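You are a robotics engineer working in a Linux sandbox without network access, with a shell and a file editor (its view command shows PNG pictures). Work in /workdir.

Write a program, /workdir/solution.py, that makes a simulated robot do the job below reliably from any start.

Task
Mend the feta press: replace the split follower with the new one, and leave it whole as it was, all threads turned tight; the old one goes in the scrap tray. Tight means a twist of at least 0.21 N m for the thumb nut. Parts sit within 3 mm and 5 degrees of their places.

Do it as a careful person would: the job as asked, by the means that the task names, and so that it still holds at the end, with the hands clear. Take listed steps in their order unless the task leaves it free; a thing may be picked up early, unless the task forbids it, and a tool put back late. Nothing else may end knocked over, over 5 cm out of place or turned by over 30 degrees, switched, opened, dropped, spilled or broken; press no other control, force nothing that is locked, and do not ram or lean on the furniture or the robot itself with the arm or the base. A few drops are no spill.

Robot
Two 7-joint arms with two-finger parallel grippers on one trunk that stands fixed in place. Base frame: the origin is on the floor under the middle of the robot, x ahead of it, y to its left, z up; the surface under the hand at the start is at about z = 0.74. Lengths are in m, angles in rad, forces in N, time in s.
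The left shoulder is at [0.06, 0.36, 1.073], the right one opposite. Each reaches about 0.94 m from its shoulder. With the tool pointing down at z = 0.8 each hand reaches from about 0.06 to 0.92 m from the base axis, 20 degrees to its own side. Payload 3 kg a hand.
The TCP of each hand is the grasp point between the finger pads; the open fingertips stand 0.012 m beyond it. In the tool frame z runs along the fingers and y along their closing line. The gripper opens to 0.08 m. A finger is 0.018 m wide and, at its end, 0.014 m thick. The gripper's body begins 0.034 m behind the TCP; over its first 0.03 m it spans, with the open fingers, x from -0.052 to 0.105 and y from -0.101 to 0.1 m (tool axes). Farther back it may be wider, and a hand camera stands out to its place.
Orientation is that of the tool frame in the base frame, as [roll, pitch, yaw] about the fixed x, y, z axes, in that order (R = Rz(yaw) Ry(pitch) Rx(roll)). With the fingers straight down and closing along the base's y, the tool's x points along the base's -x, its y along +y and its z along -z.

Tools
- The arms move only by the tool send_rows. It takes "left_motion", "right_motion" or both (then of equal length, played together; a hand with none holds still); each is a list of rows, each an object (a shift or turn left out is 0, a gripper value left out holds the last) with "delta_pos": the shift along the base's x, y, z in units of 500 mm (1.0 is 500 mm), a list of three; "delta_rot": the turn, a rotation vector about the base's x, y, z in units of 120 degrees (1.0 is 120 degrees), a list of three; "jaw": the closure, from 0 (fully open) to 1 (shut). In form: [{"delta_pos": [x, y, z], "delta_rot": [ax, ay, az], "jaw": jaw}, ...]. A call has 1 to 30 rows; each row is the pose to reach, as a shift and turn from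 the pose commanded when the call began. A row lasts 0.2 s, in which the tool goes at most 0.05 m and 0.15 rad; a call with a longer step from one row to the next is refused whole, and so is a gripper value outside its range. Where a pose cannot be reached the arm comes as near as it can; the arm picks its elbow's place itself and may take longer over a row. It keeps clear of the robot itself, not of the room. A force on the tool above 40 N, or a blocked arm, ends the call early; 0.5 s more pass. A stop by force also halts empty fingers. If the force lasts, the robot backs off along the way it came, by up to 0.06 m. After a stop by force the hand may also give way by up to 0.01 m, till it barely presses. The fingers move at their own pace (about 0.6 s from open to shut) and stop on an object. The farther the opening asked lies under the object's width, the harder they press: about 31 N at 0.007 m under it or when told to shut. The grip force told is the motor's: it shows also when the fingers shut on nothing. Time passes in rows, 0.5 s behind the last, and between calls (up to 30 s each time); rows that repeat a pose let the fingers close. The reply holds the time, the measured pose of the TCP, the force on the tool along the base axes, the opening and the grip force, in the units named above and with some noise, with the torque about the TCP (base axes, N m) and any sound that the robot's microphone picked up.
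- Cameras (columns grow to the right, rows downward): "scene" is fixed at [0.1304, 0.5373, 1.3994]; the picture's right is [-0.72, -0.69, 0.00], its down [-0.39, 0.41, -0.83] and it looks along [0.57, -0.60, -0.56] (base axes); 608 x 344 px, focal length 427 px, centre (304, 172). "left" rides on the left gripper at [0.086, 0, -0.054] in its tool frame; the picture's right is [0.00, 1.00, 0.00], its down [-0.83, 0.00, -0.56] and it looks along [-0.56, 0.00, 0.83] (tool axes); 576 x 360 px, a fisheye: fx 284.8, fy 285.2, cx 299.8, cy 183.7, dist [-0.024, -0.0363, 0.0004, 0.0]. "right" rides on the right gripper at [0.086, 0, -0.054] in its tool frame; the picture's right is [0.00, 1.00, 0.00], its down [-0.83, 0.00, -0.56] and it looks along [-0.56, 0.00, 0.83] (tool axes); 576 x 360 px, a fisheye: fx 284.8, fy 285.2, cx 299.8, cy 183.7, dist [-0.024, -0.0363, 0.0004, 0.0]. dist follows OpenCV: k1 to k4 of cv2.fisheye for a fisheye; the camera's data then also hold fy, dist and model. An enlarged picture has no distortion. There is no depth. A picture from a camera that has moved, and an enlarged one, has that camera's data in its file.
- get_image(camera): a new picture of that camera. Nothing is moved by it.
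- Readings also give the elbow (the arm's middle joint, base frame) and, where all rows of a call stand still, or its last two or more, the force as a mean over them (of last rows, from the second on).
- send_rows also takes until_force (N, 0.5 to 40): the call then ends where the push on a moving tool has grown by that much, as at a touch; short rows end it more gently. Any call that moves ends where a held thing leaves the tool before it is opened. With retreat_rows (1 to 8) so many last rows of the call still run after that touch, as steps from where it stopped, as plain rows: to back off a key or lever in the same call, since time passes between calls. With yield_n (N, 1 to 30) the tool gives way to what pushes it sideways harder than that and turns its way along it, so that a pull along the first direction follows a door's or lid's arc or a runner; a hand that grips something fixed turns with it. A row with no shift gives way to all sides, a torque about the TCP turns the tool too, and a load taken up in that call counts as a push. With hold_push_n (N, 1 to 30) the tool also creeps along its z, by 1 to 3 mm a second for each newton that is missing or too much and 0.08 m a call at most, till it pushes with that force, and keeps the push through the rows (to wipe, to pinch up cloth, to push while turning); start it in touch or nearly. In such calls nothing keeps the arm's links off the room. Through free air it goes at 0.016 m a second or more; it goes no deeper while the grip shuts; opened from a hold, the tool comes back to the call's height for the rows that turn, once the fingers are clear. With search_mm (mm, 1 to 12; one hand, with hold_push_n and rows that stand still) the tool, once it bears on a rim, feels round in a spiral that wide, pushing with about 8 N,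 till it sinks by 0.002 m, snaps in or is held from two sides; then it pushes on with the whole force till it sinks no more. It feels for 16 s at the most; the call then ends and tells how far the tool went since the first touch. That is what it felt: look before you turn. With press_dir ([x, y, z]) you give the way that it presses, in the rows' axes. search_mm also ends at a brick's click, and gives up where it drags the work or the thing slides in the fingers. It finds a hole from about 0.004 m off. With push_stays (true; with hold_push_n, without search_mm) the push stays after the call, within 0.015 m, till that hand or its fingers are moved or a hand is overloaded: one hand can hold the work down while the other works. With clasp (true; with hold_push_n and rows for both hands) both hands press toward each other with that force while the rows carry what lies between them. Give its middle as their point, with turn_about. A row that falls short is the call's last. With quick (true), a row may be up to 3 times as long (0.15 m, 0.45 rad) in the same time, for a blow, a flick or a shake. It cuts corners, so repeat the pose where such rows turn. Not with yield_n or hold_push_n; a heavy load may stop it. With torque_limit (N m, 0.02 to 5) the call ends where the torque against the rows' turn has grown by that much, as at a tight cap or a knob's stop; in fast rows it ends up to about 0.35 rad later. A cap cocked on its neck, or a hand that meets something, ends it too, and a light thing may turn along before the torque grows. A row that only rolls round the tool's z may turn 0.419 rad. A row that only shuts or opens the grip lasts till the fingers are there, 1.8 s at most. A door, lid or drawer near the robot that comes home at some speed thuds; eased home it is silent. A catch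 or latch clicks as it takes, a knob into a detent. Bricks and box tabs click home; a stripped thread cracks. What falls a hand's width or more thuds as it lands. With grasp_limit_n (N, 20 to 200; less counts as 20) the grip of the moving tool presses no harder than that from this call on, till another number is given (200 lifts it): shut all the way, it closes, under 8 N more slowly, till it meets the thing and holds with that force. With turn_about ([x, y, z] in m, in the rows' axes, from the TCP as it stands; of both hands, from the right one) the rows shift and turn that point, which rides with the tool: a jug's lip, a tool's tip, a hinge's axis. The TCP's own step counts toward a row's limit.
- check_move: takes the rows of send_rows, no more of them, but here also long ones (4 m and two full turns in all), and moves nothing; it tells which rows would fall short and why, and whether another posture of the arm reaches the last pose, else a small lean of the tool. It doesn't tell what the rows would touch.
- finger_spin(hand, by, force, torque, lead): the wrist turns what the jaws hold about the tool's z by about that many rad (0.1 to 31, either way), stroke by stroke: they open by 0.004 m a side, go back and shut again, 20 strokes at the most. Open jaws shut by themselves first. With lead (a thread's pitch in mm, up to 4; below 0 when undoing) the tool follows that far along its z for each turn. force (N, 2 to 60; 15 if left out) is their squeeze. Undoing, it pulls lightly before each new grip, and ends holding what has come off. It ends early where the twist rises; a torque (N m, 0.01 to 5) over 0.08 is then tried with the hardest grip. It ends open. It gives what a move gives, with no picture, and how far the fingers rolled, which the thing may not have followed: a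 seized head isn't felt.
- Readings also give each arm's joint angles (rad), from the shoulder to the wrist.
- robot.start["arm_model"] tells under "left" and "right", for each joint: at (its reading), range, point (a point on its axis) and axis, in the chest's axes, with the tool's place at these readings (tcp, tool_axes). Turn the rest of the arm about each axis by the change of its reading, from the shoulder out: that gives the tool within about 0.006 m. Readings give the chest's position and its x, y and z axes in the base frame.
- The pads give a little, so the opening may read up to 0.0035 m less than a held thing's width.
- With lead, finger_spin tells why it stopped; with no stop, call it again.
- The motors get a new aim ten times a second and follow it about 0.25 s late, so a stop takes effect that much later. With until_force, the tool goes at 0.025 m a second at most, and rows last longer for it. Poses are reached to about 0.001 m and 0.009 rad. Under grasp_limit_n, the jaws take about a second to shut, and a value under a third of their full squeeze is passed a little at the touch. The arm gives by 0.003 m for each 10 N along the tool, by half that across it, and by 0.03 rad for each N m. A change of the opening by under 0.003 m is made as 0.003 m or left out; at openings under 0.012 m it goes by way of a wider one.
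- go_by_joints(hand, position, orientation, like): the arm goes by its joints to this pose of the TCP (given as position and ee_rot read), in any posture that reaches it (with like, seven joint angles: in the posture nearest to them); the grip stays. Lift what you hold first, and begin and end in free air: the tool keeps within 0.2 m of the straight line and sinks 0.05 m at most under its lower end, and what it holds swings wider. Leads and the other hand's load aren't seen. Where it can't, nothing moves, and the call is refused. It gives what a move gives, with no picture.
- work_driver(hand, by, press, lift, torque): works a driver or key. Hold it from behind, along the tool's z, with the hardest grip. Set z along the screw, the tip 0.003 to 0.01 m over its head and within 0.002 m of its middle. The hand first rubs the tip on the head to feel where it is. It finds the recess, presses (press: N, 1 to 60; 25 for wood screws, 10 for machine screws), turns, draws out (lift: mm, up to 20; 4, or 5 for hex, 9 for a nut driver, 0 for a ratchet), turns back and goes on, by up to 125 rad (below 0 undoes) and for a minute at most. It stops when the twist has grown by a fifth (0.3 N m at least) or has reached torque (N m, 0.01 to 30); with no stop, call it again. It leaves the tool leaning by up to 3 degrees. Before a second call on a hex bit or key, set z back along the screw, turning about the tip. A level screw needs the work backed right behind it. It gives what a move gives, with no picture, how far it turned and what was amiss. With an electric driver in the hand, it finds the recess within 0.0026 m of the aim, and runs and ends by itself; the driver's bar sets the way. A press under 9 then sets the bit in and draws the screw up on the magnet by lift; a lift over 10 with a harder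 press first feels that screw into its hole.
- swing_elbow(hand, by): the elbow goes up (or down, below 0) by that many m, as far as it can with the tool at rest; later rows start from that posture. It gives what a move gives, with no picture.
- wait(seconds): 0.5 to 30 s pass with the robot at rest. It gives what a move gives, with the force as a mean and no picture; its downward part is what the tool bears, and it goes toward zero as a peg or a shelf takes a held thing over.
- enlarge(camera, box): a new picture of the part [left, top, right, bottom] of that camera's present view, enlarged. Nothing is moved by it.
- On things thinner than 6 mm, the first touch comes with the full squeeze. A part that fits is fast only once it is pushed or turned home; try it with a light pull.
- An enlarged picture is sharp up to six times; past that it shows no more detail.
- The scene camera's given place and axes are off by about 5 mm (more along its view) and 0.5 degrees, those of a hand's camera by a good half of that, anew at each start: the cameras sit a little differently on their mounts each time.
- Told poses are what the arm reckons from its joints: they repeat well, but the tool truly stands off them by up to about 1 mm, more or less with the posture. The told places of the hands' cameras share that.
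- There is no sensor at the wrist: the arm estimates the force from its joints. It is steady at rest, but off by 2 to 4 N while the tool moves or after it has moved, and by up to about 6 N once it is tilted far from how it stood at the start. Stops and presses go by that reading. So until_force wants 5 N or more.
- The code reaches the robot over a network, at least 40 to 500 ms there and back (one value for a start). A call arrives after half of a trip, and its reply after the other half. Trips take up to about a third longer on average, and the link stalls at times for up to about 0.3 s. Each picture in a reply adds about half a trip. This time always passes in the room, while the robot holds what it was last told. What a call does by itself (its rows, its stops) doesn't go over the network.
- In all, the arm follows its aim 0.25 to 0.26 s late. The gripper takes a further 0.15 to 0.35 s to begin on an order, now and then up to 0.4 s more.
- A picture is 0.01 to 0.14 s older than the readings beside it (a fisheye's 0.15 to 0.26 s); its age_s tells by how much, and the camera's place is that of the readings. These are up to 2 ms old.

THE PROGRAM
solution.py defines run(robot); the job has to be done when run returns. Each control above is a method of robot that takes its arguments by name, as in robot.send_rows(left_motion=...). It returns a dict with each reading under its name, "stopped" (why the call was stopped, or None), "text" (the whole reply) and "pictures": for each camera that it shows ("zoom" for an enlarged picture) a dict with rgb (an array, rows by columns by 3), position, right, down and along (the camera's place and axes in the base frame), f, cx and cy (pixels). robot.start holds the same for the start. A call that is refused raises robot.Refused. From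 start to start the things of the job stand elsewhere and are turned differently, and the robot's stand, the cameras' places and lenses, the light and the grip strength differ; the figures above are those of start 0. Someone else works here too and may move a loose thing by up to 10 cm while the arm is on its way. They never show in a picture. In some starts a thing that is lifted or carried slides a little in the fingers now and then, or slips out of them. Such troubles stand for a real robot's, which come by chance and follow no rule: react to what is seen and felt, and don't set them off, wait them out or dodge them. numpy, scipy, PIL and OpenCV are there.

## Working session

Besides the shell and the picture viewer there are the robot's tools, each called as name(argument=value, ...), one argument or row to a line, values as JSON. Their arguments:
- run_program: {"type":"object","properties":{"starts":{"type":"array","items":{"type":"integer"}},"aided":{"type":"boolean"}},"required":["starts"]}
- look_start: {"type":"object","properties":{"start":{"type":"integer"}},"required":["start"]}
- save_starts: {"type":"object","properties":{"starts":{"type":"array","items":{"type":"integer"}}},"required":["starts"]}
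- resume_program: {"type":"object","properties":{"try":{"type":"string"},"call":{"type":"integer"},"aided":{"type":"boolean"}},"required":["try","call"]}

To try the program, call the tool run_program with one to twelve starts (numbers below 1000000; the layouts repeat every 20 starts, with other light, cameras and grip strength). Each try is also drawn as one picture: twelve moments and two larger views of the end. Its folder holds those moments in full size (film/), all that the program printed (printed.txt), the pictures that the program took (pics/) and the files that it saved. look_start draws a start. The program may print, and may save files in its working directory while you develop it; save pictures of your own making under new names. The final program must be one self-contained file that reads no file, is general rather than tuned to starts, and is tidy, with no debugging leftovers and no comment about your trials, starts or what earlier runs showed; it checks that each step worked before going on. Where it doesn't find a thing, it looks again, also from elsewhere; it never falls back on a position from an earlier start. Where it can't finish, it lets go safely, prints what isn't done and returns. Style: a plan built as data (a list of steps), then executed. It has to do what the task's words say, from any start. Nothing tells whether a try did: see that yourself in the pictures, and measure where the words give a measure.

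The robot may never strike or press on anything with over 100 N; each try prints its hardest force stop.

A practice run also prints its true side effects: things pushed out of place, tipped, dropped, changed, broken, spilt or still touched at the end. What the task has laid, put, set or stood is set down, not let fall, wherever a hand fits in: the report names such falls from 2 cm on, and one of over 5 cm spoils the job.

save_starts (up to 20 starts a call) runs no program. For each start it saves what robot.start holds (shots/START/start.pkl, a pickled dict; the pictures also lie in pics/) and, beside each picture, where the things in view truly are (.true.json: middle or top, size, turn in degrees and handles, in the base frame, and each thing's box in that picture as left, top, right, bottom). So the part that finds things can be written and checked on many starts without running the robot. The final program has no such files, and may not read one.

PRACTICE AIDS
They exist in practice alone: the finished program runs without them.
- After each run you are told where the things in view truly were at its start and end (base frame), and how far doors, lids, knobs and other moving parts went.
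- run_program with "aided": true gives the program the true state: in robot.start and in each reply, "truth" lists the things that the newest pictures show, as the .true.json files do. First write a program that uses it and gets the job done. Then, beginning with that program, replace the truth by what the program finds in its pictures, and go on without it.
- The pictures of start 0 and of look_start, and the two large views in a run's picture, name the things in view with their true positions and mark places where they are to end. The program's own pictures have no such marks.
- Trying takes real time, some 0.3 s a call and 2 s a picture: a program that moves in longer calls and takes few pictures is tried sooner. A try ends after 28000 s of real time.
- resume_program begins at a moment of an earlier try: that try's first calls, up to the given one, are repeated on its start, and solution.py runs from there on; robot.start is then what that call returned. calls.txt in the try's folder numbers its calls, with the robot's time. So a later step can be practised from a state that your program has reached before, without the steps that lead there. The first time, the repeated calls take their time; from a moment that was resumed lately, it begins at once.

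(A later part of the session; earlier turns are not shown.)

```bash
cd /workdir/runs; awk '$1>=76 && $1<=230' 010_start15/log.txt | cut -c1-210
```

```text
  79.9   #48 l n14  [419.9, 459.8, 1050.1] y0.00 e [-0.1, -0.2, 0.1] F [-0.6, -0.4, -0.2] Tz -0.03 w79.9 j7 -0.17 
  83.8   #49 r n13 o51 [595.6, -50.9, 955.2] y0.00 e [-0.2, 0.4, 0.2] F [0.9, 0.8, -1.2] Tz 0.04 w51.0 j7 0.65 
  84.8   #50 r n2  [596.0, -50.8, 951.0] y0.00 e [0.2, 0.5, 0.0] F [1.5, 0.9, 0.9] Tz 0.12 w51.0 j7 0.65 
  84.8  GAUGE 026_r_left_nut OK 0.82 [595.7, -52.7, 895.6] d [-0.1, -1.4, 0.6] yaw -14.0 tilt 0.6  TRUE d[-1.2, -0.7, 0.6] tilt 0
  87.6   #52 r n10  [595.3, -52.9, 909.5] y0.00 e [-0.5, -0.2, -0.1] F [-0.1, 0.7, 0.0] Tz 0.28 w51.0 j7 0.68 
  87.6  GAUGE 027_r_left_nut OK 0.75 [595.8, -52.9, 894.9] d [0.1, -0.2, -0.7] yaw -14.0 tilt 0.7  TRUE d[-1.1, -0.9, -0.1] tilt 0
  88.9   #54 r n2  [595.2, -52.9, 908.7] y0.00 e [-0.7, -0.1, -0.2] F [-0.3, -0.4, -0.9] Tz 0.26 w51.0 j7 0.68 
  89.8   #55 r n2  [596.7, -52.7, 908.7] y0.00 e [0.8, 0.1, -0.2] F [-0.8, -0.1, -0.1] Tz 0.21 w51.0 j7 0.68 
  90.8   #56 r n2  [596.0, -52.3, 909.0] y0.00 e [0.1, 0.5, 0.1] F [0.0, 1.1, 0.8] Tz 0.12 w51.0 j7 0.69 
  92.2   #57 r n2 o43 [596.4, -53.4, 909.2] y-0.52 e [0.5, -0.6, 0.3] F [-0.8, -0.8, -1.4] Tz 0.07 w42.8 j7 1.18 
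  92.2  GAUGE 028_r_left_nut OK 0.75 [596.2, -52.2, 894.7] d [0.4, 0.6, -0.2] yaw -14.0 tilt 0.9  TRUE d[-0.7, -0.3, -0.3] tilt 0
  93.4   #59 r n2  [596.8, -52.3, 908.8] y-0.52 e [0.4, -0.0, 0.1] F [0.1, -0.1, -2.2] Tz 0.07 w42.8 j7 1.18 
  96.6   #60 r n10 o0 [596.4, -51.9, 909.3] y-2.80 e [-0.0, 0.4, -0.2] F [0.4, 1.3, -3.5] Tz -0.01 w29.2 j7 -2.51 
  99.8   #61 r n10 o43 [597.0, -53.0, 909.5] y-0.25 e [0.6, -0.7, 0.0] F [-0.5, 2.7, 0.1] Tz 0.09 w43.2 j7 0.91 
  99.8  GAUGE 029_r_left_nut OK 0.77 [595.3, -52.8, 895.0] d [-0.9, -0.6, 0.3] yaw -14.0 tilt 0.6  TRUE d[-0.6, -1.8, -1.0] tilt 0
 101.0   #63 r n2  [595.5, -52.7, 909.7] y-0.25 e [0.1, 0.1, 0.7] F [1.1, 1.7, -2.1] Tz 0.07 w43.2 j7 0.91 
 104.2   #64 r n10 o0 [594.7, -50.3, 910.2] y-2.53 e [-0.7, 2.5, 0.4] F [1.7, 6.2, -0.2] Tz -0.01 w30.9 j7 -2.76 
 108.2   #65 r n10 o43 [595.0, -52.8, 910.3] y-0.22 e [-0.4, -0.0, 0.5] F [-1.4, 0.5, 0.3] Tz -0.05 w42.8 j7 0.89 
 108.2  GAUGE 030_r_left_nut OK 0.77 [592.5, -50.9, 896.7] d [-2.8, 1.9, 1.7] yaw -14.0 tilt 0.6  TRUE d[-1.5, -1.0, 0.7] tilt 0
 109.4   #67 r n2  [593.1, -51.1, 911.3] y-0.22 e [0.5, -0.1, 0.6] F [0.0, 0.2, 1.1] Tz -0.02 w42.8 j7 0.88 
 112.4   #68 r n10 o0 [591.2, -49.5, 911.6] y-2.50 e [-1.4, 1.5, 0.1] F [1.7, 4.6, 0.7] Tz 0.05 w29.2 j7 -2.78 
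 115.5   #69 r n10 o43 [593.2, -51.3, 911.4] y-0.21 e [0.6, -0.3, -0.1] F [-1.0, 1.4, -0.8] Tz 0.08 w43.2 j7 0.89 
 115.5  GAUGE 031_r_left_nut OK 0.74 [590.4, -50.3, 896.8] d [-2.1, 0.6, 0.1] yaw -14.0 tilt 0.4  TRUE d[-1.6, -2.3, -0.2] tilt 0
 116.8   #71 r n2  [590.7, -50.3, 911.6] y-0.21 e [0.2, 0.0, 0.8] F [0.2, 0.8, -0.2] Tz 0.0 w43.2 j7 0.88 
 120.0   #72 r n10 o0 [590.1, -47.9, 911.8] y-2.49 e [-0.4, 2.4, 0.2] F [0.7, 4.9, -2.3] Tz 0.04 w29.2 j7 -2.79 
 123.8   #73 r n11 o43 [590.7, -50.5, 912.2] y-0.22 e [0.2, -0.2, 0.6] F [0.1, 0.7, -2.5] Tz -0.04 w43.2 j7 0.89 
 123.8  GAUGE 032_r_left_nut OK 0.77 [588.4, -48.8, 897.9] d [-2.0, 1.5, 1.1] yaw -14.0 tilt 0.7  TRUE d[-1.6, -1.8, -0.1] tilt 0
 125.0   #75 r n2  [588.6, -48.9, 912.0] y-0.22 e [0.1, -0.1, 0.1] F [0.0, 1.2, -0.5] Tz -0.04 w43.2 j7 0.89 
 128.2   #76 r n10 o0 [588.0, -47.2, 913.3] y-2.50 e [-0.5, 1.6, 0.6] F [0.9, 5.5, -1.2] Tz 0.02 w29.2 j7 -2.80 
 131.9   #77 r n11 o43 [588.5, -49.0, 913.2] y-0.23 e [-0.0, -0.2, 0.5] F [-0.7, 1.9, -2.4] Tz 0.13 w43.2 j7 0.90 
 131.9  GAUGE 033_r_left_nut OK 0.75 [585.8, -47.2, 899.2] d [-2.5, 1.7, 1.3] yaw -14.0 tilt 0.7  TRUE d[-1.1, -1.2, 0.2] tilt 0
 133.2   #79 r n2  [585.9, -47.6, 913.0] y-0.23 e [-0.1, -0.4, -0.2] F [-0.8, 2.3, 0.6] Tz 0.16 w43.2 j7 0.90 
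 136.2   #80 r n10 o0 [585.5, -45.2, 913.8] y-2.51 e [-0.5, 2.0, -0.2] F [1.7, 6.2, -0.6] Tz 0.04 w29.2 j7 -2.78 
 139.6   #81 r n10 o43 [586.0, -47.4, 914.4] y-0.23 e [0.0, -0.2, 0.4] F [1.0, 0.3, -1.4] Tz -0.04 w43.2 j7 0.91 
 139.6  GAUGE 034_r_left_nut OK 0.75 [583.0, -45.5, 899.6] d [-2.8, 1.7, 0.4] yaw -14.0 tilt 0.7  TRUE d[-1.9, -0.5, -0.4] tilt 0
 140.8   #83 r n2  [583.0, -45.6, 914.0] y-0.23 e [-0.2, -0.1, 0.4] F [1.5, 0.4, -0.3] Tz -0.01 w43.2 j7 0.90 
 144.3   #84 r n10 o0 [582.2, -43.2, 914.5] y-2.51 e [-1.0, 2.3, 0.1] F [0.6, 6.5, -0.7] Tz 0.07 w29.2 j7 -2.79 
 148.1   #85 r n11 o43 [583.6, -46.1, 914.9] y-0.23 e [0.4, -0.6, 0.5] F [0.1, 0.1, -1.2] Tz 0.04 w43.2 j7 0.91 
 148.1  GAUGE 035_r_left_nut OK 0.76 [579.8, -45.3, 900.7] d [-3.2, 0.2, 1.0] yaw -14.0 tilt 0.9  TRUE d[-1.1, -2.3, 0.7] tilt 0
 149.4   #87 r n2  [579.7, -45.4, 914.7] y-0.23 e [-0.3, -0.1, 0.0] F [1.6, 1.7, -1.0] Tz 0.05 w43.2 j7 0.91 
 152.6   #88 r n10 o0 [579.1, -43.0, 915.0] y-2.51 e [-0.9, 2.3, -0.5] F [0.3, 5.6, -0.9] Tz 0.13 w29.2 j7 -2.79 
 156.3   #89 r n11 o43 [579.5, -45.8, 915.7] y-0.23 e [-0.5, -0.5, 0.2] F [0.9, 0.7, -0.8] Tz -0.05 w43.2 j7 0.89 
 156.3  GAUGE 036_r_left_nut OK 0.75 [577.0, -45.2, 901.0] d [-2.9, 0.1, 0.4] yaw -14.0 tilt 0.7  TRUE d[-1.9, -3.2, 0.0] tilt 0
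 157.5   #91 r n2  [577.1, -45.6, 915.5] y-0.23 e [-0.0, -0.3, 0.5] F [0.7, 0.7, -0.9] Tz -0.02 w43.2 j7 0.89 
 160.9   #92 r n10 o0 [576.7, -42.6, 916.6] y-2.52 e [-0.4, 2.7, 0.8] F [0.2, 7.8, -2.4] Tz 0.06 w29.2 j7 -2.79 
 164.7   #93 r n11 o43 [577.5, -45.8, 916.3] y-0.24 e [0.4, -0.5, 0.5] F [1.5, 1.8, 0.3] Tz 0.08 w43.2 j7 0.90 
 164.7  GAUGE 037_r_left_nut OK 0.78 [574.8, -42.5, 902.4] d [-2.2, 2.7, 1.4] yaw -14.0 tilt 0.8  TRUE d[-1.1, -0.5, 0.4] tilt 0
 166.0   #95 r n2  [574.8, -43.5, 916.4] y-0.24 e [-0.2, -1.0, -0.0] F [0.0, -0.3, -0.3] Tz 0.16 w43.2 j7 0.90 
 166.9   #96 r n2  [574.9, -42.2, 916.3] y-0.24 e [-0.1, 0.3, -0.1] F [0.3, -0.5, 0.3] Tz 0.18 w43.2 j7 0.90 
 170.1   #97 r n10 o0 [576.2, -41.1, 918.1] y-2.52 e [1.2, 1.4, 0.9] F [3.5, 1.5, -0.8] Tz 0.03 w29.2 j7 -2.80 
 173.9   #98 r n11 o43 [575.3, -42.4, 917.4] y-0.25 e [0.3, 0.1, 0.2] F [0.3, -1.0, -2.4] Tz -0.03 w43.2 j7 0.91 
 173.9  GAUGE 038_r_left_nut OK 0.76 [573.0, -41.0, 902.8] d [-1.8, 1.5, 0.4] yaw -14.0 tilt 0.8  TRUE d[-1.9, -0.0, 0.8] tilt 0
 175.2   #100 r n2  [573.3, -40.4, 917.5] y-0.25 e [0.1, 0.6, 0.7] F [-0.1, 0.2, -1.4] Tz 0.01 w43.2 j7 0.91 
 176.1   #101 r n2  [573.2, -40.7, 916.6] y-0.25 e [0.0, 0.3, -0.2] F [0.8, 0.8, -1.4] Tz 0.03 w43.2 j7 0.91 
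 179.3   #102 r n10 o0 [573.5, -39.2, 918.1] y-2.54 e [0.3, 1.8, 0.5] F [1.6, 3.2, -0.7] Tz 0.05 w29.2 j7 -2.78 
 182.3   #103 r n10 o43 [573.3, -41.0, 916.9] y-0.25 e [0.1, 0.0, -0.7] F [-1.7, 1.9, 0.3] Tz -0.07 w43.2 j7 0.93 
 182.3  GAUGE 039_r_left_nut OK 0.77 [570.2, -40.2, 901.6] d [-2.8, 0.8, -1.2] yaw -14.0 tilt 0.6  TRUE d[-1.7, -1.2, -0.4] tilt 0
 183.5   #105 r n2  [570.6, -39.6, 915.5] y-0.25 e [0.2, 0.6, -0.1] F [0.5, 0.4, -1.3] Tz -0.03 w43.2 j7 0.92 
 184.5   #106 r n2  [569.9, -40.5, 915.7] y-0.25 e [-0.5, -0.3, 0.1] F [1.0, 1.8, -0.9] Tz 0.01 w43.2 j7 0.92 
 185.3   #107 r n0 o43 [569.8, -40.5, 915.7] y-0.25 e [-0.6, -0.3, 0.1] F [1.0, 1.8, -0.9] Tz 0.01 w43.2 j7 0.92 
 186.4   #108 r n3  [569.7, -39.9, 955.4] y-0.25 e [-0.7, 0.3, -0.2] F [-0.1, 0.5, -1.4] Tz -0.02 w43.2 j7 0.90 
 186.4 STEP set_aside left nut
 188.2   #109 r n3 o51 [570.1, -40.0, 957.8] y-0.10 e [-0.3, 0.2, 0.2] F [-0.7, 0.3, -2.8] Tz -0.02 w51.3 j7 0.75 
 188.2  GAUGE 040_r_left_nut OK 0.81 [569.9, -40.5, 903.0] d [-0.3, -0.3, 1.4] yaw -14.0 tilt 0.9  TRUE d[-1.9, -1.5, 1.0] tilt 0
 191.1   #111 r n10  [570.0, -40.6, 917.0] y-0.10 e [-0.1, -0.1, -0.0] F [-0.7, 1.5, -1.1] Tz 0.2 w51.3 j7 0.77 
 191.1  GAUGE 041_r_left_nut OK 0.79 [570.2, -40.4, 902.3] d [0.3, 0.1, -0.7] yaw -14.0 tilt 0.7  TRUE d[-1.7, -1.4, 0.3] tilt 0
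 192.3   #113 r n2  [570.1, -40.6, 916.0] y-0.10 e [-0.3, -0.3, -0.3] F [-0.9, 1.1, 0.2] Tz 0.22 w51.3 j7 0.78 
 193.9   #114 r n0 o0 [570.1, -40.3, 916.1] y-0.10 e [-0.3, 0.0, -0.2] F [-1.0, 2.5, -0.8] Tz 0.16 w30.3 j7 0.78 
 195.3   #115 r n4  [570.3, -41.1, 928.7] y-0.10 e [-0.1, -0.8, -0.3] F [-0.2, -0.1, -2.8] Tz -0.18 w30.3 j7 0.77 
 196.5   #116 r n3  [569.9, -41.2, 944.2] y-0.10 e [-0.5, -0.9, 0.2] F [0.9, 0.8, -3.3] Tz -0.06 w30.3 j7 0.76 
 196.5  GAUGE 042_r_left_stud FAIL 0.00 [600.2, -54.1, 907.0] d [4.4, -2.8, 0.0] yaw -14.0 tilt 0.0  
 200.3   #118 r n15  [570.1, -40.0, 916.0] y-0.10 e [-0.3, 0.3, -0.3] F [-0.9, 3.9, -0.3] Tz 0.07 w29.9 j7 0.78 
 201.2   #119 r n0 o47 [570.4, -40.5, 916.4] y-0.10 e [-0.0, -0.2, 0.1] F [-0.1, 1.6, -1.6] Tz 0.11 w46.9 j7 0.78 
 202.6   #120 r n4  [570.2, -40.4, 958.3] y-0.10 e [-0.2, -0.1, -0.0] F [-1.7, -0.3, -0.6] Tz -0.01 w46.9 j7 0.75 
 204.2   #121 r n2 o51 [570.2, -40.4, 958.4] y0.00 e [-0.2, -0.4, 0.2] F [-0.2, -0.3, -1.8] Tz -0.08 w50.7 j7 0.65 
 204.2  GAUGE 043_r_left_nut OK 0.82 [570.3, -40.8, 902.6] d [0.1, -0.8, 0.3] yaw -14.1 tilt 0.5  TRUE d[-1.6, -1.8, 0.6] tilt 0
 207.0   #123 r n10  [570.1, -41.6, 916.4] y0.00 e [-0.4, -0.7, -0.2] F [-0.4, 0.4, 0.8] Tz 0.09 w50.7 j7 0.67 
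 207.0  GAUGE 044_r_left_nut OK 0.77 [570.2, -40.7, 902.3] d [-0.1, 0.1, -0.3] yaw -14.1 tilt 0.5  TRUE d[-1.7, -1.7, 0.3] tilt 0
 208.3   #125 r n2  [570.1, -41.6, 916.5] y0.00 e [-0.3, -0.9, 0.2] F [-0.5, 0.3, 0.6] Tz 0.09 w50.7 j7 0.67 
 209.2   #126 r n2  [570.9, -40.8, 915.5] y0.00 e [0.5, -0.1, -0.8] F [0.7, -1.4, 0.4] Tz 0.14 w50.7 j7 0.67 
 210.7   #127 r n2 o43 [570.4, -40.4, 916.4] y-0.54 e [0.0, 0.3, 0.1] F [-0.1, 0.3, -0.6] Tz -0.08 w42.8 j7 1.19 
 210.7  GAUGE 045_r_left_nut OK 0.79 [570.7, -40.7, 902.4] d [0.4, -0.0, 0.2] yaw -14.1 tilt 0.7  TRUE d[-1.2, -1.7, 0.4] tilt 0
 212.0   #129 r n2  [570.4, -40.6, 916.1] y-0.54 e [-0.4, 0.2, -0.3] F [-0.4, 1.7, -0.4] Tz -0.06 w42.8 j7 1.19 
 215.2   #130 r n10 o0 [570.1, -38.5, 916.3] y-2.82 e [-0.7, 2.3, -0.9] F [-4.8, 2.4, -0.8] Tz -0.26 w31.3 j7 -2.52 
 218.7   #131 r n10 o43 [570.5, -40.2, 917.1] y-0.28 e [-0.3, 0.6, -0.1] F [0.1, 0.2, -0.2] Tz 0.1 w43.2 j7 0.93 
 218.7  GAUGE 046_r_left_nut OK 0.78 [559.5, -40.8, 902.6] d [-11.2, -0.1, 0.2] yaw -14.1 tilt 0.8  TRUE d[-1.4, -0.8, 0.6] tilt 0
 220.2   #133 r n3  [570.9, -40.8, 957.0] y-0.28 e [0.1, -0.0, -0.2] F [0.3, 2.1, -0.6] Tz -0.03 w43.2 j7 0.90 
 220.2 TROUBLE Trouble('the left nut has been moved') 
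 220.2 STEP recover
 222.4   #135 r n2 o43 [570.9, -40.9, 956.9] y-0.28 e [0.1, -0.1, -0.3] F [0.2, 2.1, -0.6] Tz -0.03 w43.2 j7 0.90 
 222.4 STEP set_aside left nut
 224.2   #136 r n3 o51 [559.9, -40.8, 958.8] y-0.00 e [0.3, 0.0, 0.2] F [0.3, 1.9, -1.5] Tz 0.07 w51.3 j7 0.64 
 224.2  GAUGE 047_r_left_nut OK 0.81 [560.2, -41.7, 902.0] d [0.7, -0.9, -0.6] yaw -14.1 tilt 0.6  TRUE d[-0.8, -1.7, 0.0] tilt 0
 227.0   #138 r n10  [560.2, -41.6, 915.6] y-0.00 e [-0.1, 0.1, -0.4] F [0.4, 1.3, 1.6] Tz 0.08 w51.3 j7 0.67 
 227.0  GAUGE 048_r_left_nut OK 0.79 [560.0, -41.5, 902.1] d [-0.1, 0.3, 0.1] yaw -14.1 tilt 0.6  TRUE d[-0.9, -1.4, 0.1] tilt 0
 228.3   #140 r n2  [560.2, -41.7, 915.7] y-0.00 e [0.0, -0.3, -0.4] F [0.5, 1.3, 1.6] Tz 0.08 w51.3 j7 0.67 
```

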